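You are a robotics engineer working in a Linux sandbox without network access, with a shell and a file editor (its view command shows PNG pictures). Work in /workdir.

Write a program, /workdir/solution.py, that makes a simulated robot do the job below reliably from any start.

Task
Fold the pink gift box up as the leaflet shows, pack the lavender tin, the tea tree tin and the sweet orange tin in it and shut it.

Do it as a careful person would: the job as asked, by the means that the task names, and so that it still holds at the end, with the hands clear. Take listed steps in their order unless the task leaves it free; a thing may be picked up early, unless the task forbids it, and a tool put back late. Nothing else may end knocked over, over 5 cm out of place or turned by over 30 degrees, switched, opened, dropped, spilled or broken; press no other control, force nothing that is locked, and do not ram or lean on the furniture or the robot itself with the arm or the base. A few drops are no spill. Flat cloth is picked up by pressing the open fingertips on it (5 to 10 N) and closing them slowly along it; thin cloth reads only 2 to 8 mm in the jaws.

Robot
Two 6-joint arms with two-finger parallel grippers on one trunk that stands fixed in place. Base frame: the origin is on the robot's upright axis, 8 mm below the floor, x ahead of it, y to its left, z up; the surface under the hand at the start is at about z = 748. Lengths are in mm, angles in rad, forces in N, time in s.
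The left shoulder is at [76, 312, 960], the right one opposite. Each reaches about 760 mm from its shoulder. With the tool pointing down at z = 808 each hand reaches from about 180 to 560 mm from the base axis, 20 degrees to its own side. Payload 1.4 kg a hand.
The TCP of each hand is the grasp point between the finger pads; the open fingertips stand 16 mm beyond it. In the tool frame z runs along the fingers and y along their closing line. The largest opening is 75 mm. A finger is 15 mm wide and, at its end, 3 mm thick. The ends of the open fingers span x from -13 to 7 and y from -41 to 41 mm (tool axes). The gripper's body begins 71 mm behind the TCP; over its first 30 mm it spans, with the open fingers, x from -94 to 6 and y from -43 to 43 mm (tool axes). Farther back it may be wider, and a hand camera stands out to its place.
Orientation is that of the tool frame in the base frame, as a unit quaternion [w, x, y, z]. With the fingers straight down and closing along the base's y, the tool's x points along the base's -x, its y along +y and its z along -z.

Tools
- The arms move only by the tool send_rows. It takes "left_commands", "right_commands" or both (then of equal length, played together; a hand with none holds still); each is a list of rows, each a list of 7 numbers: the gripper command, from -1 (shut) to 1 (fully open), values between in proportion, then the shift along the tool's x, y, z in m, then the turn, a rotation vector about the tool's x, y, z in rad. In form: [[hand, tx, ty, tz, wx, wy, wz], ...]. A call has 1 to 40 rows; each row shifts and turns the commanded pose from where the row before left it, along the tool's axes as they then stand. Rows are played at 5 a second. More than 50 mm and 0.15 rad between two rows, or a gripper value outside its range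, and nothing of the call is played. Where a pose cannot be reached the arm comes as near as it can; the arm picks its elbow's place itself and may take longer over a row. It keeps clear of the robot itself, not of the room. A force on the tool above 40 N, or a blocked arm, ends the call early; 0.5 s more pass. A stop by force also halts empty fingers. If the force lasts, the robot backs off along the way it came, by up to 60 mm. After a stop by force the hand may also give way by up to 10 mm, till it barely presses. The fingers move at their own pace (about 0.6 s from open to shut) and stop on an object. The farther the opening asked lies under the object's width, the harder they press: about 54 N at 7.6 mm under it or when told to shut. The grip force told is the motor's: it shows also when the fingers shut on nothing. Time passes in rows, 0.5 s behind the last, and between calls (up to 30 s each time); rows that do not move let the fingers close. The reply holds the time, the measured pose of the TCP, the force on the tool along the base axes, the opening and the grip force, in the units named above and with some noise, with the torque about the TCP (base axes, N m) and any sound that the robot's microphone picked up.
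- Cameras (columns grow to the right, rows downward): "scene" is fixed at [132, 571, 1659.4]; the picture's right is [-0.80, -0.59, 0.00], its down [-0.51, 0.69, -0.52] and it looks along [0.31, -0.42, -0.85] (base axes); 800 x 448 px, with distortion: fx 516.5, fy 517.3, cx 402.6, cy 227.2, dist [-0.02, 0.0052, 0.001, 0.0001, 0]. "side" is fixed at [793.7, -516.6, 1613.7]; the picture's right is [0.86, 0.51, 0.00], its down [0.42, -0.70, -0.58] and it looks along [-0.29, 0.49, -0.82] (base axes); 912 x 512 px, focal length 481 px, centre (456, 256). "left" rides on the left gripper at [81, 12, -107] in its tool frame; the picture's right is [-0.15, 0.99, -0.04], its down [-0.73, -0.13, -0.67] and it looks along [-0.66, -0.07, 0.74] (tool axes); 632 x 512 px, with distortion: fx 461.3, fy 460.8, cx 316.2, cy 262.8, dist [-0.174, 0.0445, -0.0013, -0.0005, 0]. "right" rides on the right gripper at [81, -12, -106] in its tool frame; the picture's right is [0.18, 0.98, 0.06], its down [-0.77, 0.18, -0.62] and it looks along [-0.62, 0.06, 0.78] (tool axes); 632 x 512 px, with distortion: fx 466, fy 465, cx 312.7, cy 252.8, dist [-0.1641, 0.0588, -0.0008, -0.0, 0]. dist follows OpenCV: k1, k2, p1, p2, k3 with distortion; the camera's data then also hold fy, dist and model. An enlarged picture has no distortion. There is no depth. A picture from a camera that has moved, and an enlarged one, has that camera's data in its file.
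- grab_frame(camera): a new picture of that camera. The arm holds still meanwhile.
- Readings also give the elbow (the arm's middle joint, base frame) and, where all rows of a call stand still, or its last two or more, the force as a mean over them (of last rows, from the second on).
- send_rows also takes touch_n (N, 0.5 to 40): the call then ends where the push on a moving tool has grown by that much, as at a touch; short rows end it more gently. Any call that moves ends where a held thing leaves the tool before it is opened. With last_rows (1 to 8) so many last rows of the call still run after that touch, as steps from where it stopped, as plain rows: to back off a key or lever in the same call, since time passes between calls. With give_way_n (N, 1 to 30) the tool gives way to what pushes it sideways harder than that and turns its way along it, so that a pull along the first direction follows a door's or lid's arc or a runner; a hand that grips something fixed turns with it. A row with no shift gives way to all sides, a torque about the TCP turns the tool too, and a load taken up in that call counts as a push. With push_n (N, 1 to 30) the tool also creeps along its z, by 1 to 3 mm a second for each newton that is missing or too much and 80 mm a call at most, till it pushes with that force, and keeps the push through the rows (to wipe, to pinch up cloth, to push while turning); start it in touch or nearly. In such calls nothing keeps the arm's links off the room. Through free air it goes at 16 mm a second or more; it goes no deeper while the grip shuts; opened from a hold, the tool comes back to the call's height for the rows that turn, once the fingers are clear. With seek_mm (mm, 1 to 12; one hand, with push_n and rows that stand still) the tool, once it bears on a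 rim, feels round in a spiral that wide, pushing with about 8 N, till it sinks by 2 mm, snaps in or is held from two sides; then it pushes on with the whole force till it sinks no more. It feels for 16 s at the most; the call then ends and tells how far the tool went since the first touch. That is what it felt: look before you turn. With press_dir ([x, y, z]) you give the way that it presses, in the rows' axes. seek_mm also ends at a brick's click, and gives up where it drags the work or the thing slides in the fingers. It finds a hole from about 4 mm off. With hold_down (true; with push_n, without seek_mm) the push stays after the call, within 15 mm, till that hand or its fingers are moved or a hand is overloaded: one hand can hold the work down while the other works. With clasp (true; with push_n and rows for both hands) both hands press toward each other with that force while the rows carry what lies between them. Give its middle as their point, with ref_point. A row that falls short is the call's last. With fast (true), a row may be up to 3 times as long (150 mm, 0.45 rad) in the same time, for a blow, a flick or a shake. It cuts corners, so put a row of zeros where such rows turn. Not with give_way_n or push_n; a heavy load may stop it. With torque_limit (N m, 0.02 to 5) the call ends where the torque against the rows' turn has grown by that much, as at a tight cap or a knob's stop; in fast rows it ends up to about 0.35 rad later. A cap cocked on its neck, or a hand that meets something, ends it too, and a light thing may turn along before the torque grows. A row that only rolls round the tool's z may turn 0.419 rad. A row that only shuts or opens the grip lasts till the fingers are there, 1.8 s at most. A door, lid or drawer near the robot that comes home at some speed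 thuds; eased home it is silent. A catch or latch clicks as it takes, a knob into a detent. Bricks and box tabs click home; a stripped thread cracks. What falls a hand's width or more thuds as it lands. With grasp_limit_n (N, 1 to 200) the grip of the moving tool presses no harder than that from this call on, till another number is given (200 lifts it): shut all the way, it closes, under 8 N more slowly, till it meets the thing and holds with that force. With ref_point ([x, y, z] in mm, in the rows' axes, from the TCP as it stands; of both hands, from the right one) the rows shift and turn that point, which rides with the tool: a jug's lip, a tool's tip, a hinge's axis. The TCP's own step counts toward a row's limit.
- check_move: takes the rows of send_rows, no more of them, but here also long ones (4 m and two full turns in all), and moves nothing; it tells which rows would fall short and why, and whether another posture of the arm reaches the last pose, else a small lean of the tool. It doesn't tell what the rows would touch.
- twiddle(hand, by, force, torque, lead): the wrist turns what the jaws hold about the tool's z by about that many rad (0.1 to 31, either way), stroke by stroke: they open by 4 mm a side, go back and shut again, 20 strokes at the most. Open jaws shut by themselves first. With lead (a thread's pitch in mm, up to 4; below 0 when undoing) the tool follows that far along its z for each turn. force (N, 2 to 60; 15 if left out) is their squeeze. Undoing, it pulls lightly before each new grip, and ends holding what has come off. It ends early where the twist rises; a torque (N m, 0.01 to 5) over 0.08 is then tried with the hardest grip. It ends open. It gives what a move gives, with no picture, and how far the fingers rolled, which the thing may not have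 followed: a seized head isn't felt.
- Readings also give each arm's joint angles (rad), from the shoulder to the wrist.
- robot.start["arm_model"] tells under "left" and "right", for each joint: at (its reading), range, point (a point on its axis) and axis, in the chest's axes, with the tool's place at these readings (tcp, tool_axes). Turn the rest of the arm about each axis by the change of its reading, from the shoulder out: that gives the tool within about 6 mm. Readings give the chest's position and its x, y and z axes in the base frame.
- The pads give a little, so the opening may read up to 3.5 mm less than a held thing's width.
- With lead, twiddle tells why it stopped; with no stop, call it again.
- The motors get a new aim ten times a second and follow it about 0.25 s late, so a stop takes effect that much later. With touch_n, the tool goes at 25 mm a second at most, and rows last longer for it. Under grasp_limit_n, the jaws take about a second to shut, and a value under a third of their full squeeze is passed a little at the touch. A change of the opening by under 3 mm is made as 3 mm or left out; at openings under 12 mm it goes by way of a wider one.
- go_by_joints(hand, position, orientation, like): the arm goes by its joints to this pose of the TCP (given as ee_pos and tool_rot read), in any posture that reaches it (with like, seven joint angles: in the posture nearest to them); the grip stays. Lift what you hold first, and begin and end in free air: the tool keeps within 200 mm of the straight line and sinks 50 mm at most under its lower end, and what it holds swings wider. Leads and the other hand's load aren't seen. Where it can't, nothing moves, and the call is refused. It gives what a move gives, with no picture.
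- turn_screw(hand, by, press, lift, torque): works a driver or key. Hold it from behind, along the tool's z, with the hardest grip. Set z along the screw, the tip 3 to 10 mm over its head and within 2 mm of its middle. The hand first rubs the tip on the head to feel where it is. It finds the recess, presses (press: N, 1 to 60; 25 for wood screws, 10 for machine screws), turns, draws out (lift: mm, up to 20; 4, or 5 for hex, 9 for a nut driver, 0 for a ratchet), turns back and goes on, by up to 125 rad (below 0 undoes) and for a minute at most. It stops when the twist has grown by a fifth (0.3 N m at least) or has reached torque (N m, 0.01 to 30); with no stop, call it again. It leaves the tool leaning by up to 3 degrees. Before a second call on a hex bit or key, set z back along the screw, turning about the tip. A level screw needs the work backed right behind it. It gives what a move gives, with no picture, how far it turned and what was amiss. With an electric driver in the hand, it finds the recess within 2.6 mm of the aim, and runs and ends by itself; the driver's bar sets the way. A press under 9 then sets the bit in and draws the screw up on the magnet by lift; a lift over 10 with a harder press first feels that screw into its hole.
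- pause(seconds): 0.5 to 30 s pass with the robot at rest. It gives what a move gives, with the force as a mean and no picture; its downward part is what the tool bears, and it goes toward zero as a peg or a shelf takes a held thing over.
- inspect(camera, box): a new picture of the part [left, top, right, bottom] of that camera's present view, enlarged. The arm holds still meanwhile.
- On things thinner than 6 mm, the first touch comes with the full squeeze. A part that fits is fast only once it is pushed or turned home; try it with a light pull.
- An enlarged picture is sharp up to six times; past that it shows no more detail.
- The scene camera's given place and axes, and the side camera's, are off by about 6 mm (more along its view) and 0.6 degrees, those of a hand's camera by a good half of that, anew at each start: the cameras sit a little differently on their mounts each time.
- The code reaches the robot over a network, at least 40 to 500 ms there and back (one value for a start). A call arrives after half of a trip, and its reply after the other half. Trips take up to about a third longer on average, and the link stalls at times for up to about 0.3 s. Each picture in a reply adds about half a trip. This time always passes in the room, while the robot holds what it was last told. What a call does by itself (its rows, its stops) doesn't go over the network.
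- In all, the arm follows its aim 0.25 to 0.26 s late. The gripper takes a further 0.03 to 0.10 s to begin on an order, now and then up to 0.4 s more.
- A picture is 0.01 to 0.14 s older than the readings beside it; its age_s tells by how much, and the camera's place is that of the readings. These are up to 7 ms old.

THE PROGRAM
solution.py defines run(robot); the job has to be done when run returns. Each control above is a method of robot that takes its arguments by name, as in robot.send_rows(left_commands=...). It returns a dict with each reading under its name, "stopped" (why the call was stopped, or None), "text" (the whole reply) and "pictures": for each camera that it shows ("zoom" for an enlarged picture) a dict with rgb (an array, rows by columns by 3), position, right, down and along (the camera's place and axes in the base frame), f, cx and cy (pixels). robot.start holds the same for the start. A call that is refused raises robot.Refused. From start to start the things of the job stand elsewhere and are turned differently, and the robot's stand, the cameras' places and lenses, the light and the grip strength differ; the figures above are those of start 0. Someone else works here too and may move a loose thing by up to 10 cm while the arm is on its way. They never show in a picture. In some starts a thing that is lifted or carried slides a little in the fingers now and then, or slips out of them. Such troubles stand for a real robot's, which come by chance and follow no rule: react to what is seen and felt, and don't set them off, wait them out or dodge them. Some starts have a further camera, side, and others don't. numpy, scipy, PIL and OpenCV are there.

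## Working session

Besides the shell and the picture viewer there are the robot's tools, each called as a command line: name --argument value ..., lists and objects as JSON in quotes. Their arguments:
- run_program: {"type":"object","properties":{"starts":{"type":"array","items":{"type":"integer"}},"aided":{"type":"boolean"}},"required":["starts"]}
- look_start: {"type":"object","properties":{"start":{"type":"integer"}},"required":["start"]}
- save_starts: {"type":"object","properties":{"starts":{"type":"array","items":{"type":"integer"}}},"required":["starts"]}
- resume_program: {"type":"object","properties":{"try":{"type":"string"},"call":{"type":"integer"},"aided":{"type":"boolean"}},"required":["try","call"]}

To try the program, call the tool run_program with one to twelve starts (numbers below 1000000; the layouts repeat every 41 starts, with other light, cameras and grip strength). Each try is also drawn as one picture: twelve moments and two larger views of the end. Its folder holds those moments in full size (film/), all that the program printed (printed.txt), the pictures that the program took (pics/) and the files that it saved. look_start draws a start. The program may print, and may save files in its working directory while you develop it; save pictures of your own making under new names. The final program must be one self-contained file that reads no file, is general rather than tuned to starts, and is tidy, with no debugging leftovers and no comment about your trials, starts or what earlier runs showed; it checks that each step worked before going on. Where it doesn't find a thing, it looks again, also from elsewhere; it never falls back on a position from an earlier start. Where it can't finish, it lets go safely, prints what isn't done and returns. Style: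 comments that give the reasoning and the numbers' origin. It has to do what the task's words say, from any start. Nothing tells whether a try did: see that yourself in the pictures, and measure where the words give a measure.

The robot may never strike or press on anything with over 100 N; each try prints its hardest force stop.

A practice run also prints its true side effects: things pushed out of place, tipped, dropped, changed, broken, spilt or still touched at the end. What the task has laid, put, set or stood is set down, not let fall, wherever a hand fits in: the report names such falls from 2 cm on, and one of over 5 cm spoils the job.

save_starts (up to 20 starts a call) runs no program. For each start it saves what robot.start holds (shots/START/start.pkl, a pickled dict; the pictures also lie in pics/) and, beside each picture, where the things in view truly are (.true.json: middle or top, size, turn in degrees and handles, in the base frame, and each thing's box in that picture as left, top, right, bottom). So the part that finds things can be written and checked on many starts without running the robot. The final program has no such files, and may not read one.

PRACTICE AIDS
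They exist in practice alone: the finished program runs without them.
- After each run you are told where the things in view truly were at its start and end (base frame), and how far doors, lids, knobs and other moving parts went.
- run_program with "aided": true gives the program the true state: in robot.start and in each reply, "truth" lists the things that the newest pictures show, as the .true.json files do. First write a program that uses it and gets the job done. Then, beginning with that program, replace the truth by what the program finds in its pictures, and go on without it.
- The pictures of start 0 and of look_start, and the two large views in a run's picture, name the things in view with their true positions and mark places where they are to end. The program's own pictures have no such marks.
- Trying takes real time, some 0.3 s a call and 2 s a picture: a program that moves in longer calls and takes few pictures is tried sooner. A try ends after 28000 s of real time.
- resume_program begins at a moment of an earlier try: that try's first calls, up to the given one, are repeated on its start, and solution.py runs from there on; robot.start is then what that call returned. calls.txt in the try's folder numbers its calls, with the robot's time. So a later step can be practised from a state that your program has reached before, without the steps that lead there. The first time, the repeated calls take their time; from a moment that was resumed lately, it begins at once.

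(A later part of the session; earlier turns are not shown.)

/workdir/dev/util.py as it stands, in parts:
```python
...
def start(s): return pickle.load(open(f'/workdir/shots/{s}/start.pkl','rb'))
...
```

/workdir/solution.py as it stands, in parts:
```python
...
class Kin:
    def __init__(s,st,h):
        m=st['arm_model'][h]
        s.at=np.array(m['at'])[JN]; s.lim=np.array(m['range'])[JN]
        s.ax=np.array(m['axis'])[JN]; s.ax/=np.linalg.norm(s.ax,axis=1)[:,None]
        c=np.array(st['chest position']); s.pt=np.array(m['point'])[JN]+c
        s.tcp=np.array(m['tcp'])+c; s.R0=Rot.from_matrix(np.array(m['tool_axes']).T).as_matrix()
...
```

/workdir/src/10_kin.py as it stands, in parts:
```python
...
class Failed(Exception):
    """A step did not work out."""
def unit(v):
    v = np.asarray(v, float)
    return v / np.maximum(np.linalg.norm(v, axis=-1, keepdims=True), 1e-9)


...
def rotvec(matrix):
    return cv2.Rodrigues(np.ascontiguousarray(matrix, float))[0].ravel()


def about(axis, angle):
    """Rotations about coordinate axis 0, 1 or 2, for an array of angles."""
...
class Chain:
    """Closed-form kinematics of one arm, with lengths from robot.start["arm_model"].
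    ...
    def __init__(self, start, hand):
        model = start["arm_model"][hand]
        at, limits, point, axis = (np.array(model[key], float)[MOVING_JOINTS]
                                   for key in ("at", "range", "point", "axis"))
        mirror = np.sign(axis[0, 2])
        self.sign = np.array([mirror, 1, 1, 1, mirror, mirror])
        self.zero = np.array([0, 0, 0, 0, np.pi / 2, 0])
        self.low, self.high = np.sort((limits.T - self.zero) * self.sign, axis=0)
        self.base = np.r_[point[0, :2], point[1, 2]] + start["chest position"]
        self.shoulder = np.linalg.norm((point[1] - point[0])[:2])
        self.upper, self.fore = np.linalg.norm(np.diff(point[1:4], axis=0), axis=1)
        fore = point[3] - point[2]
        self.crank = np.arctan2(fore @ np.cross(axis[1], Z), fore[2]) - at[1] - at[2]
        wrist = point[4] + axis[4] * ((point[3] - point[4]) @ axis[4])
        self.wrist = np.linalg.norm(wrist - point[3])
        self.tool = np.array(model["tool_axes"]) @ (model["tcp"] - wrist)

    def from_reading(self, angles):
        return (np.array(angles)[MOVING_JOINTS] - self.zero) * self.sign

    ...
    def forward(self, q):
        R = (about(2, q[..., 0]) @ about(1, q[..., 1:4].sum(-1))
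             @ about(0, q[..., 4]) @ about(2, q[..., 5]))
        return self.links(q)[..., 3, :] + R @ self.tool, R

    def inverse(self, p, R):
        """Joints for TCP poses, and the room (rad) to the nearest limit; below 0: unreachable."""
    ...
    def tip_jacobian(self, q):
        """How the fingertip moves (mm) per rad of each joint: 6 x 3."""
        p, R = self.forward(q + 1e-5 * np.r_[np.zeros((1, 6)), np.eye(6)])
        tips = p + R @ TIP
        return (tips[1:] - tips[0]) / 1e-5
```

```bash
cd /workdir && cat > src/20_box.py <<'EOF'


# ---------------------------------------------------------------------------
# The box. Its frame lies in the middle of the floor panel, half way through the card:
# x along the long side, y towards the lid, z up. Sizes are measured from enlarged pictures
# of the flat blank. Panels that come in pairs end in "+" or "-", the sign of their x.
# ---------------------------------------------------------------------------

SKIN = 1.4              # half the card's thickness
SIDE_X, WALL_Y, EAR_Y = 96.5, 61.6, 58.2
TOP_Y, INNER_Y, LID_Y, FLAP_Y, WING_X = 109.6, 116.4, 109.5, 222.2, 92.2


def mirrored(half):
    return half + [(-x, y) for x, y in half[::-1]]


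class Panel:
    """A flat piece of the blank that turns about a crease in its parent."""

    def __init__(self, parent, crease, outward, outline):
        self.parent = parent
        self.outward = np.r_[outward, 0.0]              # from the crease to the free edge
        self.pivot = self.outward * crease
        self.axis = np.cross(self.outward, Z)           # a positive angle folds it up
        outline = np.array(outline, float)
        if cv2.contourArea(outline.astype(np.float32), True) < 0:
            outline = outline[::-1]
        self.outline = outline                          # counter-clockwise


def blank_panels():
    panels = {
        "floor": Panel(None, 0, (1, 0), mirrored([(SIDE_X, -WALL_Y), (SIDE_X, WALL_Y)])),
        "front": Panel("floor", WALL_Y, (0, -1), mirrored([(98, -WALL_Y), (98, -TOP_Y)])),
        "top": Panel("front", TOP_Y, (0, -1), mirrored([(94, -TOP_Y), (94, -INNER_Y)])),
        "inner": Panel("top", INNER_Y, (0, -1), mirrored(
            [(93.7, -INNER_Y), (91.2, -163), (72, -163), (69, -166), (39, -166), (36, -163)])),
        "back": Panel("floor", WALL_Y, (0, 1), mirrored([(96.9, WALL_Y), (96.9, LID_Y)])),
        "lid": Panel("back", LID_Y, (0, 1), mirrored([(WING_X, LID_Y), (WING_X, FLAP_Y)])),
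        "flap": Panel("lid", FLAP_Y, (0, 1), mirrored([(87.6, FLAP_Y), (76, 262.7)])),
    }
    pairs = {
        "side": ("floor", SIDE_X, (1, 0),
                 [(SIDE_X, -EAR_Y), (145, -EAR_Y), (145, EAR_Y), (SIDE_X, EAR_Y)]),
        "front ear": ("side", EAR_Y, (0, -1), [(100.2, -EAR_Y), (143.2, -EAR_Y), (143.2, -98.3),
                                               (133.2, -118.6), (100.2, -118.6)]),
        "back ear": ("side", EAR_Y, (0, 1), [(100.2, EAR_Y), (143.2, EAR_Y), (143.2, 93.4),
                                             (132.5, 114), (100.2, 114)]),
        "wing": ("lid", WING_X, (1, 0), [(WING_X, 216.8), (132.4, 201), (132.4, 160), (125.1, 145),
                                         (117.4, 132.7), (109.1, 123), (99.1, 117), (WING_X, 116)]),
    }
    for name, (parent, crease, outward, outline) in pairs.items():
        for mark, sign in (("+", 1), ("-", -1)):
            panels[name + mark] = Panel(parent + mark if parent in pairs else parent, crease,
                                        np.multiply(outward, (sign, 1)),
                                        np.multiply(outline, (sign, 1)))
    return panels


PANELS = blank_panels()
NAMES = list(PANELS)
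CREASES = NAMES[1:]


def panel_poses(angles):
    """Rotation and shift that take each panel from the flat blank to the folded box."""
    poses = {"floor": (np.eye(3), np.zeros(3))}
    for name in CREASES:
        panel = PANELS[name]
        R, t = poses[panel.parent]
        turn = rot(panel.axis * angles.get(name, 0.0))
        poses[name] = R @ turn, t + R @ (panel.pivot - turn @ panel.pivot)
    return poses


def cut_edges(step=4.0):
    """Points along the blank's cut edges: place, outward normal and panel number."""
    points, normals, owners = [], [], []
    outlines = [panel.outline.astype(np.float32) for panel in PANELS.values()]
    for number, outline in enumerate(outlines):
        for a, b in zip(outline, np.roll(outline, -1, axis=0)):
            length = np.linalg.norm(b - a)
            along = (b - a) / length
            normal = np.array([along[1], -along[0]])
            beyond = tuple(map(float, (a + b) / 2 + normal))
            if length < 8 or any(cv2.pointPolygonTest(o, beyond, False) >= 0 for o in outlines):
                continue
            for s in np.linspace(2.5, length - 2.5, max(2, int(length / step))):
                points.append(np.r_[a + along * s, 0])
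                normals.append(np.r_[normal, 0])
                owners.append(number)
    return np.array(points), np.array(normals), np.array(owners)


EDGE_POINTS, EDGE_NORMALS, EDGE_OWNERS = cut_edges()
EOF
cat > src/30_world.py <<'EOF'


# ---------------------------------------------------------------------------
# What is believed about the world: one Kalman filter over the arms' and cameras' errors,
# the box's place and its creases.
# ---------------------------------------------------------------------------

HANDS = ("left", "right")


class Belief:
    def __init__(self, start):
        self.at, mean, spread = {}, [], []

        def add(key, sigma, value=0.0):
            self.at[key] = np.arange(len(mean), len(mean) + len(sigma))
            mean.extend(np.broadcast_to(value, len(sigma)))
            spread.extend(sigma)

        # The spreads follow the robot's data sheet: the hand is off by 2 to 6 degrees, which
        # the small wrist motors account for, and cameras by 6 mm and 0.6 degrees or half of it.
        for hand in HANDS:
            add((hand, "joints"), rad([0.5, 0.4, 0.4, 2.8, 1.4, 2.5]))
            add((hand, "sag"), [0.004, 0.004], [0.007, 0.004])
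            add((hand, "stand"), [11, 3, 2.5, 0.006, 0.007, 0.004], [0, 0, 0, 0, -0.008, 0])
            add((hand, "camera"), [3.5, 3.5, 4.5, 0.006, 0.006, 0.006])
        for camera in ("scene", "side"):
            add((camera, "camera"), [8, 8, 8, 0.011, 0.011, 0.011])
        add("shake", [0.0] * 6)             # what the model leaves open in one picture
        add("box", [0.0] * 4)               # x, y, z, yaw
        add("creases", [0.0] * len(CREASES))
        self.x = np.array(mean, float)
        self.P = np.diag(np.square(spread))
        self.chains = {hand: Chain(start, hand) for hand in HANDS}

    def reset(self, index, value, sigma):
        self.x[index] = value
        self.P[index, :] = self.P[:, index] = 0
        self.P[index, index] = np.square(sigma)

    def loosen(self, index, sigma):
        self.P[index, index] += np.square(sigma)

    def crease(self, name):
        return self.at["creases"][CREASES.index(name)]

    def angles(self, x=None):
        return dict(zip(CREASES, (self.x if x is None else x)[self.at["creases"]]))

    def box_pose(self, x=None):
        box = (self.x if x is None else x)[self.at["box"]]
        return box[:3], about(2, box[3])

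    def joint_error(self, hand, q, x):
        """True less read joint angles: fixed offsets, and the wrist's sag under the hand."""
        pitch = q[..., 1:4].sum(-1)
        error = np.zeros_like(q) + x[self.at[hand, "joints"]]
        error[..., 3:5] += x[self.at[hand, "sag"]] * np.stack(
            [np.sin(pitch) * np.cos(q[..., 4]), np.cos(pitch) * np.sin(q[..., 4])], axis=-1)
        return error

    def stand(self, hand, x):
        """Rotation and shift of the whole arm, turning about the middle of the work area."""
        stand, middle = x[self.at[hand, "stand"]], np.array([400.0, -100.0, 850.0])
        turn = rot(stand[3:])
        return turn, stand[:3] + middle - turn @ middle

    def tool_pose(self, hand, q, x=None):
        """Where the TCP truly is at these joint readings."""
        x = self.x if x is None else x
        p, R = self.chains[hand].forward(q + self.joint_error(hand, q, x))
        turn, shift = self.stand(hand, x)
        return p @ turn.T + shift, turn @ R

    def joints_for(self, hand, tip, R):
        """Joint readings that truly put the fingertip there, and their room to the limits."""
        turn, shift = self.stand(hand, self.x)
        chain = self.chains[hand]
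        q, _ = chain.inverse((tip - R @ TIP - shift) @ turn, turn.T @ R)
        q = q - self.joint_error(hand, q, self.x)
        return q, np.minimum(q - chain.low, chain.high - q).min(-1)

    def jacobian(self, function, x, index):
        base = function(x)
        columns = []
        for i in index:
            moved = x.copy()
            moved[i] += 1e-5
            columns.append((function(moved) - base) / 1e-5)
        return np.array(columns).T

    def update(self, index, J, residual, sigma):
        """Kalman update with measurements J @ (change of x[index]) = residual."""
        weighted = J / np.square(np.broadcast_to(sigma, len(J)))[:, None]
        information = J.T @ weighted
        gain = self.P[:, index] @ np.linalg.inv(
            np.eye(len(index)) + information @ self.P[np.ix_(index, index)])
        self.x = self.x + gain @ (weighted.T @ residual)
        self.P = self.P - gain @ information @ self.P[index, :]
        self.P = (self.P + self.P.T) / 2

    def arm_index(self, hand):
        return np.concatenate([self.at[hand, part] for part in ("joints", "sag", "stand")])


class View:
    """A picture with its camera, placed by the belief rather than by the readings."""

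    def __init__(self, belief, camera, picture, arm=None):
        self.belief, self.camera, self.rgb = belief, camera, picture["rgb"]
        self.focal = np.array([picture["f"], picture.get("fy", picture["f"])])
        self.centre = np.array([picture["cx"], picture["cy"]]) - 0.5    # as array indices
        self.dist = np.array(picture.get("dist", [0] * 5), float)
        self.position = np.array(picture["position"], float)
        self.axes = np.array([picture[key] for key in ("right", "down", "along")], float).T
        self.index = np.r_[belief.at[camera, "camera"], belief.at["shake"]]
        self.q = None
        if arm is not None:                 # a hand camera is kept in the tool's frame
            self.q = arm.q + arm.slack()
            self.position, self.axes = arm.mount
            self.index = np.r_[self.index, belief.arm_index(camera)]

    def mount(self, x):
        error = x[self.belief.at[self.camera, "camera"]]
        return self.position + error[:3], rot(error[3:]) @ self.axes

    def pose(self, x=None):
        x = self.belief.x if x is None else x
        position, axes = self.mount(x)
        if self.q is not None:
            p, R = self.belief.tool_pose(self.camera, self.q, x)
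            position, axes = p + R @ position, R @ axes
        shake = x[self.belief.at["shake"]]
        return position + shake[:3], rot(shake[3:]) @ axes

    def pixels(self, points, pose=None):
        """Pixels of points; those behind or far beside the lens get absurd ones."""
        position, axes = pose or self.pose()
        local = (points - position) @ axes
        u, v = np.moveaxis(np.clip(local[..., :2] / np.maximum(local[..., 2:], 1), -9, 9), -1, 0)
        k1, k2, p1, p2, k3 = self.dist
        r2 = np.minimum(u * u + v * v, 1.8)
        gain = 1 + r2 * (k1 + r2 * (k2 + r2 * k3))
        return self.centre + self.focal * np.stack(
            [u * gain + 2 * p1 * u * v + p2 * (r2 + 2 * u * u),
             v * gain + p1 * (r2 + 2 * v * v) + 2 * p2 * u * v], axis=-1)

    def inside(self, pixels, border=3):
        size = np.array(self.rgb.shape[1::-1])
        return ((pixels > border) & (pixels < size - 1 - border)).all(-1)


def sample(image, pixels):
    pixels = pixels.astype(np.float32)
    return cv2.remap(image, pixels[..., 0], pixels[..., 1], cv2.INTER_LINEAR,
                     borderMode=cv2.BORDER_REPLICATE)


def pinkness(rgb):
    """Blue and red against green: about 0.3 higher on the card than on wood or grey."""
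    log = np.log(rgb + 12.0)
    return log[..., 2] + 0.6 * log[..., 0] - 1.6 * log[..., 1]


def calibrate_mount(view):
    """Correct a hand camera's place by where the open fingers' black tips show in it."""
    tips = np.array([[6.4, -38.5, 15.5], [6.4, 38.5, 15.5]])
    belief = view.belief
    pose = view.mount(belief.x)
    found = []
    for tip in tips:
        guess = view.pixels(tip, pose)
        ahead = unit(guess - view.pixels(tip * [1, 1.03, 0.3], pose))
        aside, along = np.meshgrid(np.arange(-45, 45, 0.25), np.arange(-55, 45, 0.25))
        grid = guess + along[..., None] * ahead + aside[..., None] * [-ahead[1], ahead[0]]
        _, dark = cv2.threshold(sample(view.rgb, grid).max(2), 0, 1,
                                cv2.THRESH_BINARY_INV + cv2.THRESH_OTSU)
        _, labels = cv2.connectedComponents(dark)
        rows, columns = np.nonzero(labels == np.bincount(labels[0], minlength=2)[1:].argmax() + 1)
        if len(rows) == 0 or not 45 < rows.max() < len(dark) - 8:
            return False
        # A true tip is a wedge; a dark slot or table edge that touches it spoils that shape.
        widths = [np.ptp(columns[rows == rows.max() - 4 * back]) / 4 for back in (2, 10)]
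        if not (3 < widths[0] < 14 and 3 < widths[1] - widths[0] < 14):
            return False
        end = rows >= rows.max() - 6
        found.append(grid[rows.max(), int(round(columns[end].mean()))])
    index = belief.at[view.camera, "camera"]
    J = belief.jacobian(lambda x: view.pixels(tips, view.mount(x)).ravel(), belief.x, index)
    residual = (np.array(found) - view.pixels(tips, pose)).ravel()
    expected = J @ belief.P[np.ix_(index, index)] @ J.T + np.eye(4)
    if residual @ np.linalg.solve(expected, residual) > 25:
        return False
    belief.update(index, J, residual, 0.8)
    return True
EOF
cat > src/35_edges.py <<'EOF'


def edge_geometry(belief, x):
    """Cut-edge points in the base frame, with their outward normals and their panels' normals."""
    origin, turn = belief.box_pose(x)
    poses = panel_poses(belief.angles(x))
    R = (turn @ np.array([poses[name][0] for name in NAMES]))[EDGE_OWNERS]
    t = (np.array([poses[name][1] for name in NAMES]) @ turn.T + origin)[EDGE_OWNERS]
    return (np.einsum("nij,nj->ni", R, EDGE_POINTS) + t,
            np.einsum("nij,nj->ni", R, EDGE_NORMALS), R[:, :, 2])


def best_match(A, offsets, tries, rng):
    """Pick for each edge point one of its candidate offsets so that all agree with A @ z.

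    z has a unit normal prior. The search anneals from several draws of that prior and returns
    the chosen offsets with their weights (near 1: agrees, near 0: hidden or mismatched).
    """
    U, S, _ = np.linalg.svd(A, full_matrices=False)
    A = (U * S)[:, S > 0.3]
    rows, best = np.arange(len(A)), None
    reach = np.linalg.norm(A, axis=1)
    for attempt in range(tries):
        z = rng.normal(size=A.shape[1]) * (attempt > 0)
        for share in np.r_[np.geomspace(0.8, 0.02, 11), 0, 0]:
            scale = 0.7 + share * reach
            chosen = offsets[rows, np.abs(offsets - (A @ z)[:, None]).argmin(1)]
            weight = 1 / (1 + ((chosen - A @ z) / (2 * scale)) ** 2) ** 2
            weighted = A * (weight / scale ** 2)[:, None]
            z = np.linalg.solve(weighted.T @ A + np.eye(len(z)), weighted.T @ chosen)
        score = weight.sum() - z @ z / 2
        if best is None or score > best[0]:
            best = score, chosen, weight
    return best[1:]


def fit_box(view):
    """Update the belief so that the box's cut edges lie on the picture's; returns the match."""
    belief = view.belief
    belief.reset(belief.at["shake"], 0, [0.4] * 3 + [0.0012] * 3)
    index = np.r_[view.index, belief.at["box"], belief.at["creases"]]
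    index = index[np.diag(belief.P)[index] > 1e-12]
    values, vectors = np.linalg.eigh(belief.P[np.ix_(index, index)])
    root = vectors * np.sqrt(np.maximum(values, 0))
    smooth = cv2.GaussianBlur(view.rgb.astype(np.float32), (0, 0), 0.8)
    pink = pinkness(smooth)
    dark = cv2.dilate(cv2.erode((smooth.mean(2) < 55).astype(np.uint8), np.ones((11, 11))),
                      np.ones((19, 19))).astype(np.float32)
    rng = np.random.default_rng(0)
    x = belief.x.copy()
    for stage in range(3):
        points, normals, faces = edge_geometry(belief, x)
        points = points + SKIN * faces
        pose = view.pose(x)
        pixels = view.pixels(points, pose)
        tangent = unit(view.pixels(points + np.cross(normals, faces), pose) - pixels)
        across = np.stack([-tangent[:, 1], tangent[:, 0]], axis=1)
        across *= np.sign(np.sum(across * (view.pixels(points + normals, pose) - pixels), 1))[:, None]
        use = view.inside(pixels, -30 if stage == 0 else 3)
        if use.sum() < 10:
            return 0, 0

        def offset(x):
            points, _, faces = edge_geometry(belief, x)
            return np.sum((view.pixels(points + SKIN * faces, view.pose(x)) - pixels) * across, 1)[use]

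        J = belief.jacobian(offset, x, index)
        reach = int(min(70, 5 + 3 * np.linalg.norm(J @ root, axis=1).max()) if stage == 0 else 12 / stage)
        steps = np.arange(-reach - 4, reach + 4.1, 0.5)
        grid = pixels[use, None] + across[use, None] * steps[:, None]
        profile = cv2.GaussianBlur(sample(pink, grid), (13, 1), 2.2)
        score = np.zeros_like(profile)
        score[:, 3:-3] = profile[:, :-6] - profile[:, 6:]
        left, middle, right = score[:, :-2], score[:, 1:-1], score[:, 2:]
        peak = (middle > left) & (middle >= right) & (middle > 0.06) & (view.inside(grid) & (sample(dark, grid) < 0.5))[:, 1:-1]
        place = steps[1:-1] + 0.25 * (right - left) / np.maximum(2 * middle - left - right, 1e-6)
        order = np.argsort(-middle * peak, axis=1)[:, :4]
        offsets = np.take_along_axis(np.where(peak, place, 1e3), order, 1) + (J @ (x - belief.x)[index])[:, None]
        chosen, weight = best_match(J @ root, offsets, 12 if stage == 0 else 1, rng)
        before = belief.x, belief.P
        belief.update(index, J, chosen, 1.0 / np.sqrt(weight + 1e-12))
        x = belief.x
        if stage < 2 or weight.sum() < 25:
            belief.x, belief.P = before
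    view.matched = pixels[use], weight
    return int(weight.sum()), int(use.sum())
EOF
cat > src/40_arm.py <<'EOF'


# ---------------------------------------------------------------------------
# Moving the arms
# ---------------------------------------------------------------------------

STIFFNESS = np.array([80, 80, 80, 10, 10, 10]) * 1e3    # N mm per rad, from pressing on the table
STICTION = np.array([4, 14, 9, 8, 9, 7]) * 1e-3         # rad that each joint trails its command
FULL_OPENING = 75.0


def quaternion(R):
    vector = rotvec(R)
    angle = np.linalg.norm(vector)
    return [float(v) for v in np.r_[np.cos(angle / 2), np.sin(angle / 2) * unit(vector)]]


class Arm:
    """One arm: its readings, the pose last commanded, and paths turned into rows."""

    def __init__(self, belief, hand, start):
        self.belief, self.hand, self.chain = belief, hand, belief.chains[hand]
        self.read(start)
        self.command = self.q.copy()        # joints of the commanded pose
        self.goal = self.q.copy()           # joints that this command is meant to give
        self.heading = np.zeros(6)          # which way each joint last moved, -1 to 1
        self.bias = np.zeros(6)             # steady part of reading less command
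        self.force = np.zeros(3)            # what the fingertip is told to press with
        self.grip = FULL_OPENING
        picture = start["pictures"][hand]
        p, R = self.chain.forward(self.q)
        axes = np.array([picture[key] for key in ("right", "down", "along")]).T
        self.mount = R.T @ (picture["position"] - p), R.T @ axes

    def read(self, reply):
        q = self.chain.from_reading(reply[self.hand + "_joint angles"])
        # The angles are rounded to 1 mrad, the position more finely: let it correct them.
        J = self.chain.tip_jacobian(q)
        miss = reply[self.hand + "_ee_pos"] - self.chain.forward(q)[0]
        self.q = q + J @ np.linalg.solve(J.T @ J + 1e4 * np.eye(3), miss)
        self.opening = reply[self.hand + "_opening"]
        self.felt = np.array(reply[self.hand + "_force"])

    def slack(self):
        """The first joint's gear has 0.15 degrees of play either way."""
        return self.heading * [-0.0026, 0, 0, 0, 0, 0]

    def pose(self, q=None):
        """True fingertip and tool axes, by default as now read."""
        p, R = self.belief.tool_pose(self.hand, self.q + self.slack() if q is None else q)
        return p + R @ TIP, R

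    def line(self, poses, step=15.0):
        """Joint goals, one a row, along straight lines through these (fingertip, axes) poses."""
        tips, axes = [], []
        tip, R = self.pose(self.goal)
        for next_tip, next_R in poses:
            turn = rotvec(next_R @ R.T)
            count = int(np.ceil(max(np.linalg.norm(next_tip - tip), 170 * np.linalg.norm(turn), 0.1) / step))
            for share in np.arange(1, count + 1) / count:
                tips.append(tip + share * (next_tip - tip))
                axes.append(rot(share * turn) @ R)
            tip, R = next_tip, next_R
        goals, room = self.belief.joints_for(self.hand, np.array(tips), np.array(axes))
        if room.min() < -0.02:
            raise Failed(f"the {self.hand} hand cannot reach along its way")
        return goals

    def swing(self, goal):
        """Joint goals straight to the given one, eased at both ends."""
        coarse = self.chain.forward(np.linspace(self.goal, goal, 9))
        length = max(np.linalg.norm(np.diff(coarse[0], axis=0), axis=1).sum() / 26,
                     sum(np.linalg.norm(rotvec(b @ a.T)) for a, b in zip(coarse[1], coarse[1][1:])) / 0.085)
        share = np.linspace(0, 1, int(length) + 3)[1:, None]
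        return self.goal + share ** 2 * (3 - 2 * share) * (goal - self.goal)

    def rows(self, goals, forces=None):
        """Rows that lead the soft joints to the goals, ahead by their friction and load."""
        rows = []
        forces = np.broadcast_to(self.force if forces is None else forces, (len(goals), 3))
        for goal, force in zip(goals, forces):
            self.heading = np.clip(self.heading + (goal - self.goal) / 0.003, -1, 1)
            self.goal, self.force = goal, force
            command = goal + STICTION * self.heading - self.bias
            if force.any():
                command = command + self.chain.tip_jacobian(goal) @ force / STIFFNESS
            rows += self.rows_to(np.clip(command, self.chain.low + 0.03, self.chain.high - 0.03))
        return rows

    def rows_to(self, command):
        (p, next_p), (R, next_R) = self.chain.forward(np.array([self.command, command]))
        shift, turn = R.T @ (next_p - p), rotvec(R.T @ next_R)
        if np.linalg.norm(shift) > 48 or np.linalg.norm(turn) > 0.145:      # a row's limits
            return self.rows_to((self.command + command) / 2) + self.rows_to(command)
        self.command = command
        return [[2 * self.grip / FULL_OPENING - 1, *map(float, shift / 1000), *map(float, turn)]]


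class Rig:
    """Both arms and the cameras, with the belief that they feed."""

    def __init__(self, robot):
        self.robot = robot
        self.belief = Belief(robot.start)
        self.arms = {hand: Arm(self.belief, hand, robot.start) for hand in HANDS}
        self.left, self.right = self.arms["left"], self.arms["right"]
        self.heard = ""

    def take(self, reply):
        for arm in self.arms.values():
            arm.read(reply)
        self.heard += reply["text"]

    def play(self, plan):
        """Send {arm: rows}."""
        count = max(len(rows) for rows in plan.values())
        for first in range(0, count, 40):
            reply = self.robot.send_rows(**{
                arm.hand + "_commands":
                    (rows + [rows[-1][:1] + [0.0] * 6] * (count - len(rows)))[first:first + 40]
                for arm, rows in plan.items()})
            self.take(reply)
            if reply["stopped"]:
                raise Failed(reply["stopped"])

    def move(self, arm, goals, forces=None):
        self.play({arm: arm.rows(goals, forces)})

    def view(self, camera):
        picture = self.robot.grab_frame(camera=camera)["pictures"][camera]
        return View(self.belief, camera, picture, self.arms.get(camera))
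EOF
cat > dev/devtools.py <<'EOF'


# ---- dev only ----
import pickle, time, traceback
from PIL import Image
np.set_printoptions(precision=1,suppress=True,linewidth=220)
_out=open('log.txt','w')
def P(*a): print(*a,file=_out,flush=True)
TRUTH={}
SHORT={'right side':'side+','left side':'side-','right front ear':'front ear+','left front ear':'front ear-','right back ear':'back ear+','left back ear':'back ear-','front wall':'front','wall top':'top','inner wall':'inner','back wall':'back','lid':'lid','lid flap':'flap','right lid wing':'wing+','left lid wing':'wing-'}
class Spy:
    def __init__(s,robot):
        s._r=robot; s.start=robot.start; s.Refused=robot.Refused; s.n=0; s.t=0; s.fresh=set(); s.note(robot.start)
    def note(s,r):
        s.fresh=set()
        for t in r.get('truth',[]):
            k=SHORT.get(t['name'][14:],t['name']); TRUTH[k]=t; s.fresh.add(k)
        s.t=r.get('time_s',s.t)
    def __getattr__(s,k):
        def f(**kw):
            s.n+=1; r=getattr(s._r,k)(**kw); s.note(r)
            if k in('send_rows','go_by_joints','pause'):
                ex=[l for l in r['text'].split('\n') if not l.startswith(('left_','right_','chest','time','right joints','left joints'))]
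                if ex: P('   !!',s.n,ex)
            return r
        return f
def true_box():
    b=TRUTH['pink gift box']; return np.r_[b['centre'],rad(b['yaw'])]
def tstate(rig):
    if 'pink gift box' not in TRUTH: return ''
    b=TRUTH['pink gift box']; fr=rig.robot.fresh
    return f"box{[int(v) for v in b['centre']]} {b['yaw']:.0f} t{b.get('tilt')}{'' if 'pink gift box' in fr else '?'} "+' '.join(f"{k.replace('front ear','fe').replace('back ear','be')}={TRUTH[k]['now']:.0f}{'' if k in fr else '?'}" for k in CREASES if k in TRUTH and abs(TRUTH[k]['now'])>.6)
def inbox(rig,p):
    o,R=rig.belief.box_pose(); return (p-o)@R
def S(rig,name,arm=None):
    P(f'{rig.robot.n} {rig.robot.t:.0f}s',name,*([inbox(rig,arm.pose()[0]),'goal',inbox(rig,arm.pose(arm.goal)[0]),'F',arm.felt@rig.belief.box_pose()[1]] if arm else []),tstate(rig))
def snap(rig,name,cam='side',at=(0,0,20),w=170):
    v=View(rig.belief,cam,rig.robot.start['pictures'][cam]); o,R=rig.belief.box_pose(); c=o+R@np.array(at,float); u=v.pixels(c); w=w*v.focal[0]/np.linalg.norm(c-v.position)
    r=rig.robot.inspect(camera=cam,box=[int(u[0]-w),int(u[1]-w*.56),int(u[0]+w),int(u[1]+w*.56)])
    Image.fromarray(r['pictures']['zoom']['rgb']).save(f's{rig.robot.n:03d}_{name}.png')
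def draw(view,name):
    I=view.rgb.copy()
    for u,w in zip(*getattr(view,'matched',([],[]))): cv2.circle(I,(int(u[0]),int(u[1])),1,(0,255,0) if w>.4 else (0,0,255),-1)
    Image.fromarray(I).save(name+'.png')
def frame(z,x):
    z=unit(z); x=unit(x-z*(z@x)); return np.c_[x,np.cross(z,x),z]
def calibrate(rig):
    b=rig.belief; tb=true_box(); b.reset(b.at['box'],tb,[.4,.4,.4,.006])
    home={}
    for arm,sg in((rig.left,1),(rig.right,-1)):
        home[arm]=b.joints_for(arm.hand,np.array([330,sg*330,tb[2]+170]),frame(-Z,-X))[0]
    rig.home=home
    rig.move(rig.left,rig.left.swing(home[rig.left]))
    for arm in(rig.right,rig.left):
        o,R=b.box_pose()
        for at,tilt,roll,h in(((0,60),.35,0,170),((0,0),.5,1.2,110),((0,0),.5,-1.2,110),((0,-30),.9,0,110)):
            c=o+R@np.r_[at,0]; u=unit((c-arm.chain.base)*[1,1,0])
            for extra in np.arange(0,.8,.1):
                Rm=frame(-Z*np.cos(tilt+extra)+u*np.sin(tilt+extra),-u)@about(2,roll); d=Rm@[-.5,0,.86]
                q,room=b.joints_for(arm.hand,c+d*h/d[2],Rm)
                if room>.1: break
            else: continue
            rig.move(arm,arm.swing(q)); v=rig.view(arm.hand); t0=time.time()
            P(arm.hand,calibrate_mount(v),fit_box(v),round(time.time()-t0,2),'miss',arm.pose()[0]-arm.pose(arm.goal)[0],(arm.q-arm.goal)*1000)
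        P(np.degrees(b.x[b.at[arm.hand,'joints']]),b.x[b.at[arm.hand,'stand']]*[1,1,1,57,57,57],b.x[b.at[arm.hand,'camera']][:3])
        arm.grip=0; rig.move(arm,arm.swing(home[arm]))
def run(robot):
    rig=Rig(Spy(robot))
    try: experiment(rig)
    except Exception: P(traceback.format_exc())
EOF
cat > dev/mk.sh <<'EOF'
#!/bin/bash
# dev/mk.sh EXPERIMENT : builds solution.py = src + devtools + experiment
cd /workdir; cat src/*.py dev/devtools.py dev/$1.py > solution.py; python3 -m py_compile solution.py
EOF
cat > dev/show.py <<'EOF'
import sys,glob
from PIL import Image,ImageDraw
# show.py PATTERN [cols] [width] [rundir] : contact sheet -> pics/w.png
d=sys.argv[4] if len(sys.argv)>4 else sorted(glob.glob('/workdir/runs/*'))[-1]
fs=[f for p in sys.argv[1].split(',') for f in sorted(glob.glob(d+'/'+p))];c=int(sys.argv[2]) if len(sys.argv)>2 else 3;w=int(sys.argv[3]) if len(sys.argv)>3 else 500
ims=[Image.open(f).convert('RGB') for f in fs];ims=[i.resize((w,int(w*i.height/i.width)),Image.LANCZOS) for i in ims];h=max(i.height for i in ims)
W=Image.new('RGB',(c*w,h*((len(ims)+c-1)//c)))
for k,(f,i) in enumerate(zip(fs,ims)):
    ImageDraw.Draw(i).text((4,2),f.split('/')[-1],fill=(255,255,0));W.paste(i,(k%c*w,k//c*h))
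W.save('/workdir/pics/w.png')
EOF
chmod +x dev/mk.sh
cat > dev/e1.py <<'EOF'
def experiment(rig):
    calibrate(rig); b=rig.belief; L,R=rig.left,rig.right; o,B=b.box_pose()
    W=lambda *p:o+B@np.array(p,float)
    def to(arm,p,Rm):
        q,room=b.joints_for(arm.hand,p,Rm); P('room',room.round(2)); rig.move(arm,arm.swing(q))
    RL=B@frame([-.2,.6,-.8],X)
    to(L,W(-20,-20,60),RL); S(rig,'L above',L)
    for z in (12,6,3,1): rig.move(L,L.line([(W(-20,-20,z),RL)])); S(rig,'L',L)
    rig.move(L,[L.goal]*2,-8*Z); S(rig,'L press',L); P((L.q-L.command)*1000)
    RR=B@frame([-.35,-.2,-.9],X)
    to(R,W(158,0,60),RR); S(rig,'R above',R)
    for z in (10,4,1): rig.move(R,R.line([(W(158,0,z),RR)])); S(rig,'R',R)
    rig.move(R,[R.goal]*2,-2*Z); S(rig,'R press',R)
    rig.view('right')
    rig.move(R,R.line([(W(149,0,1),RR)],4),B@[-3,0,-1]); S(rig,'R in',R); P((R.q-R.command)*1000)
    snap(rig,'in',at=(80,0,20))
    for a in range(10,151,10):
        r=48.5 if a<50 else 40
        rig.move(R,R.line([(W(96.5+4+r*np.cos(rad(a)),0,r*np.sin(rad(a))),RR)],4),B@[-3*(a<45),0,0]); S(rig,f'a{a}',R)
        if a in(20,50,100): snap(rig,f'a{a}',at=(80,0,20))
        if a>=120: break
    rig.move(R,R.line([(W(150,0,50),RR)])); S(rig,'off',R)
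    for t in(1,3,10,30): rig.robot.pause(seconds=t); S(rig,'wait')
    snap(rig,'end',at=(80,0,20))
EOF
dev/mk.sh e1
```

```text
(no output)
```

run_program --starts '[8]' --aided true

```text
start 8: the program ran to its end; ended at 56 s after 41 calls; force stops 0; side effects: none; picture: runs/007_start8/film.png
truly, at the start (base frame, mm): pink gift box middle [405.0, -35.0, 744.0], turned 163.0 degrees; lavender tin middle [367.0, 343.0, 756.0], turned 120.0 degrees; pink gift box inside top [405.0, -37.0, 745.0], turned 163.0 degrees; tea tree tin middle [438.0, 311.0, 756.0], turned 38.0 degrees; sweet orange tin middle [294.0, 413.0, 756.0], turned -165.0 degrees; pink gift box right side middle [290.0, 0.0, 744.0], turned to 0.0 degrees (shut 90.0, open 0.0); pink gift box right front ear middle [316.0, 84.0, 744.0], turned to -0.0 degrees (shut 90.0, open 0.0); pink gift box right back ear middle [265.0, -81.0, 744.0], turned to 0.0 degrees (shut 90.0, open 0.0); tin tray middle [385.0, 348.0, 748.0], turned -132.0 degrees; pink gift box front wall middle [431.0, 47.0, 744.0], turned to -0.0 degrees (shut 90.0, open 0.0); pink gift box wall top middle [439.0, 73.0, 744.0], turned to -0.0 degrees (shut 90.0, open 0.0); pink gift box back wall middle [380.0, -117.0, 744.0], turned to -0.0 degrees (shut 90.0, open 0.0); pink gift box inner wall middle [447.0, 98.0, 744.0], turned to -0.0 degrees (shut 90.0, open 0.0); pink gift box right lid wing middle [251.0, -164.0, 744.0], turned to 0.0 degrees (shut 90.0, open 0.0); pink gift box lid middle [356.0, -194.0, 744.0], turned to -0.0 degrees (shut 90.0, open 0.0); pink gift box left side middle [520.0, -71.0, 744.0], turned to 0.0 degrees (shut 90.0, open 0.0)
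truly, at the end (base frame, mm): pink gift box middle [405.0, -35.0, 744.0], turned 163.0 degrees; pink gift box inside top [405.0, -37.0, 745.0], turned 163.0 degrees; sweet orange tin middle [294.0, 413.0, 756.0], turned -165.0 degrees; teal baby t-shirt middle [707.0, 96.0, 774.0], its own corners (two of the hem, then the upper outer ends) [[750.0, 136.0, 744.0], [718.0, 121.0, 744.0], [620.0, 139.0, 747.0], [750.0, 25.0, 747.0]], the middle of its top edge [627.0, 44.0, 750.0], 23% lying open; pink gift box right side middle [290.0, 0.0, 744.0], turned to 0.0 degrees (shut 90.0, open 0.0); pink gift box right back ear middle [265.0, -81.0, 744.0], turned to 0.0 degrees (shut 90.0, open 0.0); pink gift box back wall middle [380.0, -117.0, 744.0], turned to -0.0 degrees (shut 90.0, open 0.0); pink gift box right front ear middle [316.0, 84.0, 744.0], turned to -0.0 degrees (shut 90.0, open 0.0); pink gift box left front ear middle [546.0, 12.0, 744.0], turned to -0.0 degrees (shut 90.0, open 0.0); pink gift box front wall middle [431.0, 47.0, 744.0], turned to -0.0 degrees (shut 90.0, open 0.0); pink gift box right lid wing middle [251.0, -164.0, 744.0], turned to 0.0 degrees (shut 90.0, open 0.0); pink gift box inner wall middle [447.0, 98.0, 744.0], turned to -0.0 degrees (shut 90.0, open 0.0); pink gift box wall top middle [439.0, 73.0, 744.0], turned to -0.0 degrees (shut 90.0, open 0.0); pink gift box lid middle [356.0, -194.0, 744.0], turned to -0.0 degrees (shut 90.0, open 0.0); pink gift box left side middle [520.0, -71.0, 744.0], turned to 0.0 degrees (shut 90.0, open 0.0); pink gift box left back ear middle [495.0, -152.0, 744.0], turned to 0.0 degrees (shut 90.0, open 0.0)
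truly, parts that move: pink gift box right side turns from 90 (shut) to 0 (open) degrees: 0 at the start, 0 to 0 on the way, 0 at the end; pink gift box right front ear turns from 90 (shut) to 0 (open) degrees: -0 at the start, -0 to -0 on the way, -0 at the end; pink gift box right back ear turns from 90 (shut) to 0 (open) degrees: 0 at the start, 0 to 0 on the way, 0 at the end; pink gift box front wall turns from 90 (shut) to 0 (open) degrees: -0 at the start, -0 to -0 on the way, -0 at the end; pink gift box wall top turns from 90 (shut) to 0 (open) degrees: -0 at the start, -0 to -0 on the way, -0 at the end; pink gift box back wall turns from 90 (shut) to 0 (open) degrees: -0 at the start, -0 to -0 on the way, -0 at the end; pink gift box inner wall turns from 90 (shut) to 0 (open) degrees: -0 at the start, -0 to -0 on the way, -0 at the end; pink gift box right lid wing turns from 90 (shut) to 0 (open) degrees: 0 at the start, 0 to 0 on the way, 0 at the end
```

```bash
cd /workdir && d=$(ls -d runs/* | tail -1); cat $d/log.txt | cut -c1-250; python3 dev/show.py 's0*.png' 2 600
```

```text
right False (266, 383) 0.09 miss [2.7 2.  1.4] [-0.1  8.2 -8.4 -5.6  2.9  6.7]
right True (161, 314) 0.06 miss [ 0.7 -1.1 -1.3] [ 0.6  8.3 -9.2 13.2  3.5  2.7]
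right True (171, 280) 0.06 miss [-0.8  2.2 -2.3] [  4.2  16.7 -15.6  14.6   1.2  10.2]
right False (0, 0) 0.02 miss [ 4.2 -2.1  2.3] [ -2.5 -25.9  55.1 -42.8   4.4   6. ]
[ 0.3 -0.1  0.4 -1.4  1.  -0.6] [-2.7  1.3  3.1 -0.4 -0.3  0. ] [-0.  -2.  -2.4]
   !! 10 ['right hand out of reach, approached as far as the arm can: row 1 (row 1: the arm is stretched; short by 10.0 mm and 0.017 rad)']
left True (264, 403) 0.08 miss [-0.7 -1.6 -0.3] [ 1.3  0.8  1.3 -5.  14.7 -3.1]
left True (241, 396) 0.07 miss [-2.  -2.3 -2.4] [-4.1  8.3 -4.3  4.7  1.7 -1.3]
left True (212, 348) 0.07 miss [ 0.8  2.8 -2.9] [ 1.5  4.   4.1 -0.4 -4.4 -0.1]
   !! 17 ['left hand out of reach, approached as far as the arm can: row 2 (row 2: the arm would meet the other arm; short by 9.0 mm and 0.017 rad)']
left True (216, 345) 0.07 miss [-318.9  155.9   37.9] [ -128.3 -1316.8  1885.4    25.1   -39.7 -1231.9]
[ 0.3 -0.1  0.5 -3.3  1.1  3.3] [-11.   -0.3   2.7   0.3  -0.5   0.1] [-3.4  1.   1.4]
   !! 19 ['left hand out of reach, approached as far as the arm can: row 1 (row 1: the arm would meet the other arm; short by 9.0 mm and 0.0 rad)']
room 0.95
   !! 20 ['left hand out of reach, approached as far as the arm can: row 3 (row 3: the arm would meet the other arm; short by 13.0 mm and 0.017 rad)']
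20 39s L above [ 79.7  22.6 111.8] goal [-20.1 -20.   60. ] F [ 2.1 -0.9 -0.1] box[405, -35, 744] 163 t0 
   !! 21 ['left hand out of reach, approached as far as the arm can: row 1 (row 1: the arm would meet the other arm; short by 13.0 mm and 0.017 rad)']
21 40s L [ 76.7  24.3 111. ] goal [-20.1 -20.   12. ] F [ 2.5 -1.6  0.4] box[405, -35, 744] 163 t0 
   !! 22 ['left hand out of reach, approached as far as the arm can: row 1 (row 1: the arm would meet the other arm; short by 5.0 mm and 0.0 rad)']
22 41s L [ 76.9  24.2 110.5] goal [-20.1 -20.    6. ] F [-0.   0.1  0.9] box[405, -35, 744] 163 t0 
23 42s L [ 76.9  24.2 110.5] goal [-20.1 -20.    3. ] F [ 0.5 -0.   0.2] box[405, -35, 744] 163 t0 
24 42s L [ 76.9  24.2 110.5] goal [-20.1 -20.    1. ] F [0.3 0.2 0.3] box[405, -35, 744] 163 t0 
   !! 25 ['left hand out of reach, approached as far as the arm can: row 1 (row 1: the arm would meet the other arm; short by 42.0 mm and 0.122 rad)']
25 43s L press [ 76.9  24.2 110.5] goal [-20.1 -20.    1. ] F [ 0.2 -0.2  0.7] box[405, -35, 744] 163 t0 
[-322.  -760.8  617.2 -155.1 -536.2 -861.7]
room 0.72
   !! 26 ['right hand out of reach, approached as far as the arm can: row 1 (row 1: the arm is stretched; short by 5.0 mm and 0.0 rad)']
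26 44s R above [-154.1 -268.4   66.5] goal [158.  -0.  60.] F [0.1 1.9 0.1] box[405, -35, 744] 163 t0 
   !! 27 ['right hand out of reach, approached as far as the arm can: row 1 (row 1: the arm is stretched; short by 12.0 mm and 0.0 rad)']
27 45s R [-153.7 -267.9   63. ] goal [158.  -0.  10.] F [-0.9 -0.3 -1.1] box[405, -35, 744] 163 t0 
   !! 28 ['right hand out of reach, approached as far as the arm can: row 1 (row 1: the arm is stretched; short by 4.0 mm and 0.0 rad)']
28 46s R [-153.7 -267.8   62.6] goal [158.  -0.   4.] F [0.  0.5 0.5] box[405, -35, 744] 163 t0 
   !! 29 ['right hand out of reach, approached as far as the arm can: row 1 (row 1: the arm would meet the other arm; short by 3.0 mm and 0.0 rad)']
29 47s R [-153.7 -267.8   62.7] goal [158.  -0.   1.] F [-0.   0.4 -0.3] box[405, -35, 744] 163 t0 
30 48s R press [-155.9 -266.2   59.8] goal [158.  -0.   1.] F [-1.6 -2.5 -1.3] box[405, -35, 744] 163 t0 
   !! 32 ['right hand out of reach, approached as far as the arm can: row 1 (row 1: the arm is stretched; short by 25.0 mm and 0.07 rad)']
32 49s R in [-154.2 -266.8   58.6] goal [149.  -0.   1.] F [-1.  -1.7 -0.9] box[405, -35, 744] 163 t0 
[ -300.5  1032.2 -1885.2    70.3  -308.5 -1279.2]
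   !! 34 ['right hand out of reach, approached as far as the arm can: row 1 (row 1: the arm would meet the other arm; short by 16.0 mm and 0.017 rad)']
34 50s a10 [-154.2 -266.8   58.6] goal [148.2  -0.    8.4] F [-0.6 -2.3 -0.5] box[405, -35, 744] 163 t0 
   !! 35 ['right hand out of reach, approached as far as the arm can: row 2 (row 2: the arm would meet the other arm; short by 3.0 mm and 0.0 rad)']
35 51s a20 [-153.2 -265.4   54.3] goal [146.1  -0.   16.6] F [-2.1 -1.6 -0.8] box[405, -35, 744] 163 t0 
37 53s a30 [-153.2 -265.4   54.3] goal [142.5  -0.   24.3] F [-1.2 -1.8 -2. ] box[405, -35, 744] 163 t0 
   !! 38 ['right hand out of reach, approached as far as the arm can: row 1 (row 1: the arm would meet the other arm; short by 3.0 mm and 0.0 rad)']
38 54s a40 [-153.2 -265.4   54.3] goal [137.6  -0.   31.2] F [-1.6 -2.1 -1.4] box[405, -35, 744] 163 t0 
   !! 39 ['right hand out of reach, approached as far as the arm can: row 1 (row 1: the arm is stretched; short by 8.0 mm and 0.035 rad)']
39 55s a50 [-156.  -265.1   69.3] goal [126.2  -0.   30.7] F [1.9 2.  1.3] box[405, -35, 744] 163 t0 
   !! 41 ['stops so far: 1', 'stopped in row 2 (left hand): the arm was blocked (arm near the other arm); the commanded pose is now the measured one']
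Traceback (most recent call last):
  File "solution.py", line 691, in run
    try: experiment(rig)
         ~~~~~~~~~~^^^^^
  File "solution.py", line 711, in experiment
    rig.move(R,R.line([(W(96.5+4+r*np.cos(rad(a)),0,r*np.sin(rad(a))),RR)],4),B@[-3*(a<45),0,0]); S(rig,f'a{a}',R)
    ~~~~~~~~^^^^^^^^^^^^^^^^^^^^^^^^^^^^^^^^^^^^^^^^^^^^^^^^^^^^^^^^^^^^^^^^^^^^^^^^^^^^^^^^^^^^
  File "solution.py", line 618, in move
    self.play({arm: arm.rows(goals, forces)})
    ~~~~~~~~~^^^^^^^^^^^^^^^^^^^^^^^^^^^^^^^^
  File "solution.py", line 615, in play
    raise Failed(reply["stopped"])
<run_path>.Failed: stopped in row 2 (left hand): the arm was blocked (arm near the other arm); the commanded pose is now the measured one
```

```bash
cd /workdir && grep -m2 -n "reach" runs/005_start0/printed.txt | cut -c1-200; python3 - <<'EOF'
import re
def sub(f,a,b):
    s=open(f).read(); assert a in s,a; open(f,'w').write(s.replace(a,b,1))
sub('src/10_kin.py',"""        wrist = point[4]""","""        self.low[2] = 0.2 - self.crank      # keep clear of the stretched elbow
        wrist = point[4]""")
s=open('src/40_arm.py').read()
a=s.index('    def play(self, plan):'); b=s.index('    def view(self')
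s=s[:a]+'''    def play(self, *moves):
        """Run (arm, joint goals, fingertip forces) for one arm, or for both at once."""
        count = max(len(goals) for _, goals, _ in moves)
        for first in range(0, count, 32):       # leaves room for rows that have to be halved
            before = {arm: dict(vars(arm)) for arm, _, _ in moves}
            rows = {}
            for arm, goals, forces in moves:
                forces = np.broadcast_to(arm.force if forces is None else forces, (len(goals), 3))
                part = np.minimum(np.arange(first, min(first + 32, count)), len(goals) - 1)
                rows[arm.hand + "_commands"] = arm.rows(np.asarray(goals)[part], forces[part])
            longest = max(map(len, rows.values()))
            for own in rows.values():
                own += [own[-1][:1] + [0.0] * 6] * (longest - len(own))
            # A row that falls short would shift all later ones, so none may.
            verdict = self.robot.check_move(**rows)["text"] if longest <= 40 else "too long: would fall short"
            if "would fall short" in verdict:
                for arm, state in before.items():
                    vars(arm).update(state)
                raise Failed(verdict)
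            reply = self.robot.send_rows(**rows)
            self.take(reply)
            if reply["stopped"] or "out of reach" in reply["text"]:
                for arm in before:
                    arm.command, arm.goal, arm.force = arm.q.copy(), arm.q.copy(), np.zeros(3)
                raise Failed(reply["stopped"] or "an arm fell short")

    def move(self, arm, goals, forces=None):
        self.play((arm, goals, forces))

'''+s[b:]
s=s.replace('''    def rows(self, goals, forces=None):''','''    def rows(self, goals, forces):''').replace('''        forces = np.broadcast_to(self.force if forces is None else forces, (len(goals), 3))
        for goal''','        for goal')
open('src/40_arm.py','w').write(s)
sub('dev/devtools.py',"rig.move(arm,arm.swing(q)); v=","\n            try: rig.move(arm,arm.swing(q))\n            except Failed as e: P(e); continue\n            v=")
sub('dev/devtools.py',"np.array([330,sg*330,tb[2]+170])","np.array([300,sg*400,tb[2]+170])")
EOF
cat > dev/ed.py <<'EOF'
def sub(f,a,b):
    f='/workdir/'+f; s=open(f).read(); assert s.count(a)==1,(s.count(a),a); open(f,'w').write(s.replace(a,b,1))
def between(f,a,b,new):
    f='/workdir/'+f; s=open(f).read(); i=s.index(a); j=s.index(b,i+1) if b else len(s); open(f,'w').write(s[:i]+new+s[j:])
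EOF
dev/mk.sh e1
```

```text
3:every row is in reach
34:every row is in reach
```

run_program --starts '[8]' --aided true

```text
start 8: the program ran to its end; ended at 70 s after 45 calls; force stops 0; side effects: gift box is still touched; picture: runs/008_start8/film.png
truly, at the start (base frame, mm): pink gift box middle [405.0, -35.0, 744.0], turned 163.0 degrees; lavender tin middle [367.0, 343.0, 756.0], turned 120.0 degrees; pink gift box inside top [405.0, -37.0, 745.0], turned 163.0 degrees; tea tree tin middle [438.0, 311.0, 756.0], turned 38.0 degrees; sweet orange tin middle [294.0, 413.0, 756.0], turned -165.0 degrees; pink gift box right side middle [290.0, 0.0, 744.0], turned to 0.0 degrees (shut 90.0, open 0.0); pink gift box right front ear middle [316.0, 84.0, 744.0], turned to -0.0 degrees (shut 90.0, open 0.0); pink gift box right back ear middle [265.0, -81.0, 744.0], turned to 0.0 degrees (shut 90.0, open 0.0); tin tray middle [385.0, 348.0, 748.0], turned -132.0 degrees; pink gift box front wall middle [431.0, 47.0, 744.0], turned to -0.0 degrees (shut 90.0, open 0.0); pink gift box wall top middle [439.0, 73.0, 744.0], turned to -0.0 degrees (shut 90.0, open 0.0); pink gift box back wall middle [380.0, -117.0, 744.0], turned to -0.0 degrees (shut 90.0, open 0.0); pink gift box inner wall middle [447.0, 98.0, 744.0], turned to -0.0 degrees (shut 90.0, open 0.0); pink gift box right lid wing middle [251.0, -164.0, 744.0], turned to 0.0 degrees (shut 90.0, open 0.0); pink gift box lid middle [356.0, -194.0, 744.0], turned to -0.0 degrees (shut 90.0, open 0.0); pink gift box left side middle [520.0, -71.0, 744.0], turned to 0.0 degrees (shut 90.0, open 0.0)
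truly, at the end (base frame, mm): pink gift box middle [405.0, -36.0, 744.0], turned 163.0 degrees; pink gift box inside top [405.0, -37.0, 745.0], turned 163.0 degrees; tea tree tin middle [438.0, 311.0, 756.0], turned 38.0 degrees; sweet orange tin middle [294.0, 413.0, 756.0], turned -165.0 degrees; pink gift box front wall middle [431.0, 46.0, 744.0], turned to 0.0 degrees (shut 90.0, open 0.0); pink gift box right side middle [290.0, 0.0, 744.0], turned to 0.0 degrees (shut 90.0, open 0.0); pink gift box wall top middle [439.0, 72.0, 744.0], turned to -0.0 degrees (shut 90.0, open 0.0); pink gift box left side middle [521.0, -72.0, 744.0], turned to 0.0 degrees (shut 90.0, open 0.0); pink gift box inner wall middle [447.0, 98.0, 744.0], turned to -0.0 degrees (shut 90.0, open 0.0); pink gift box right back ear middle [265.0, -81.0, 744.0], turned to 0.0 degrees (shut 90.0, open 0.0); pink gift box left front ear middle [546.0, 12.0, 744.0], turned to 0.0 degrees (shut 90.0, open 0.0); pink gift box back wall middle [380.0, -118.0, 744.0], turned to 0.0 degrees (shut 90.0, open 0.0); pink gift box right front ear middle [316.0, 83.0, 744.0], turned to 0.0 degrees (shut 90.0, open 0.0); pink gift box left back ear middle [495.0, -153.0, 744.0], turned to 0.0 degrees (shut 90.0, open 0.0); pink gift box right lid wing middle [250.0, -165.0, 744.0], turned to 0.0 degrees (shut 90.0, open 0.0); pink gift box lid middle [356.0, -195.0, 744.0], turned to 0.0 degrees (shut 90.0, open 0.0)
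truly, parts that move: pink gift box right side turns from 90 (shut) to 0 (open) degrees: 0 at the start, 0 to 0 on the way, 0 at the end; pink gift box right front ear turns from 90 (shut) to 0 (open) degrees: -0 at the start, -0 to -0 on the way, 0 at the end; pink gift box right back ear turns from 90 (shut) to 0 (open) degrees: 0 at the start, 0 to 0 on the way, 0 at the end; pink gift box front wall turns from 90 (shut) to 0 (open) degrees: -0 at the start, -0 to -0 on the way, 0 at the end; pink gift box wall top turns from 90 (shut) to 0 (open) degrees: -0 at the start, -0 to -0 on the way, -0 at the end; pink gift box back wall turns from 90 (shut) to 0 (open) degrees: -0 at the start, -0 to -0 on the way, 0 at the end; pink gift box inner wall turns from 90 (shut) to 0 (open) degrees: -0 at the start, -0 to -0 on the way, -0 at the end; pink gift box right lid wing turns from 90 (shut) to 0 (open) degrees: 0 at the start, 0 to 0 on the way, 0 at the end
```

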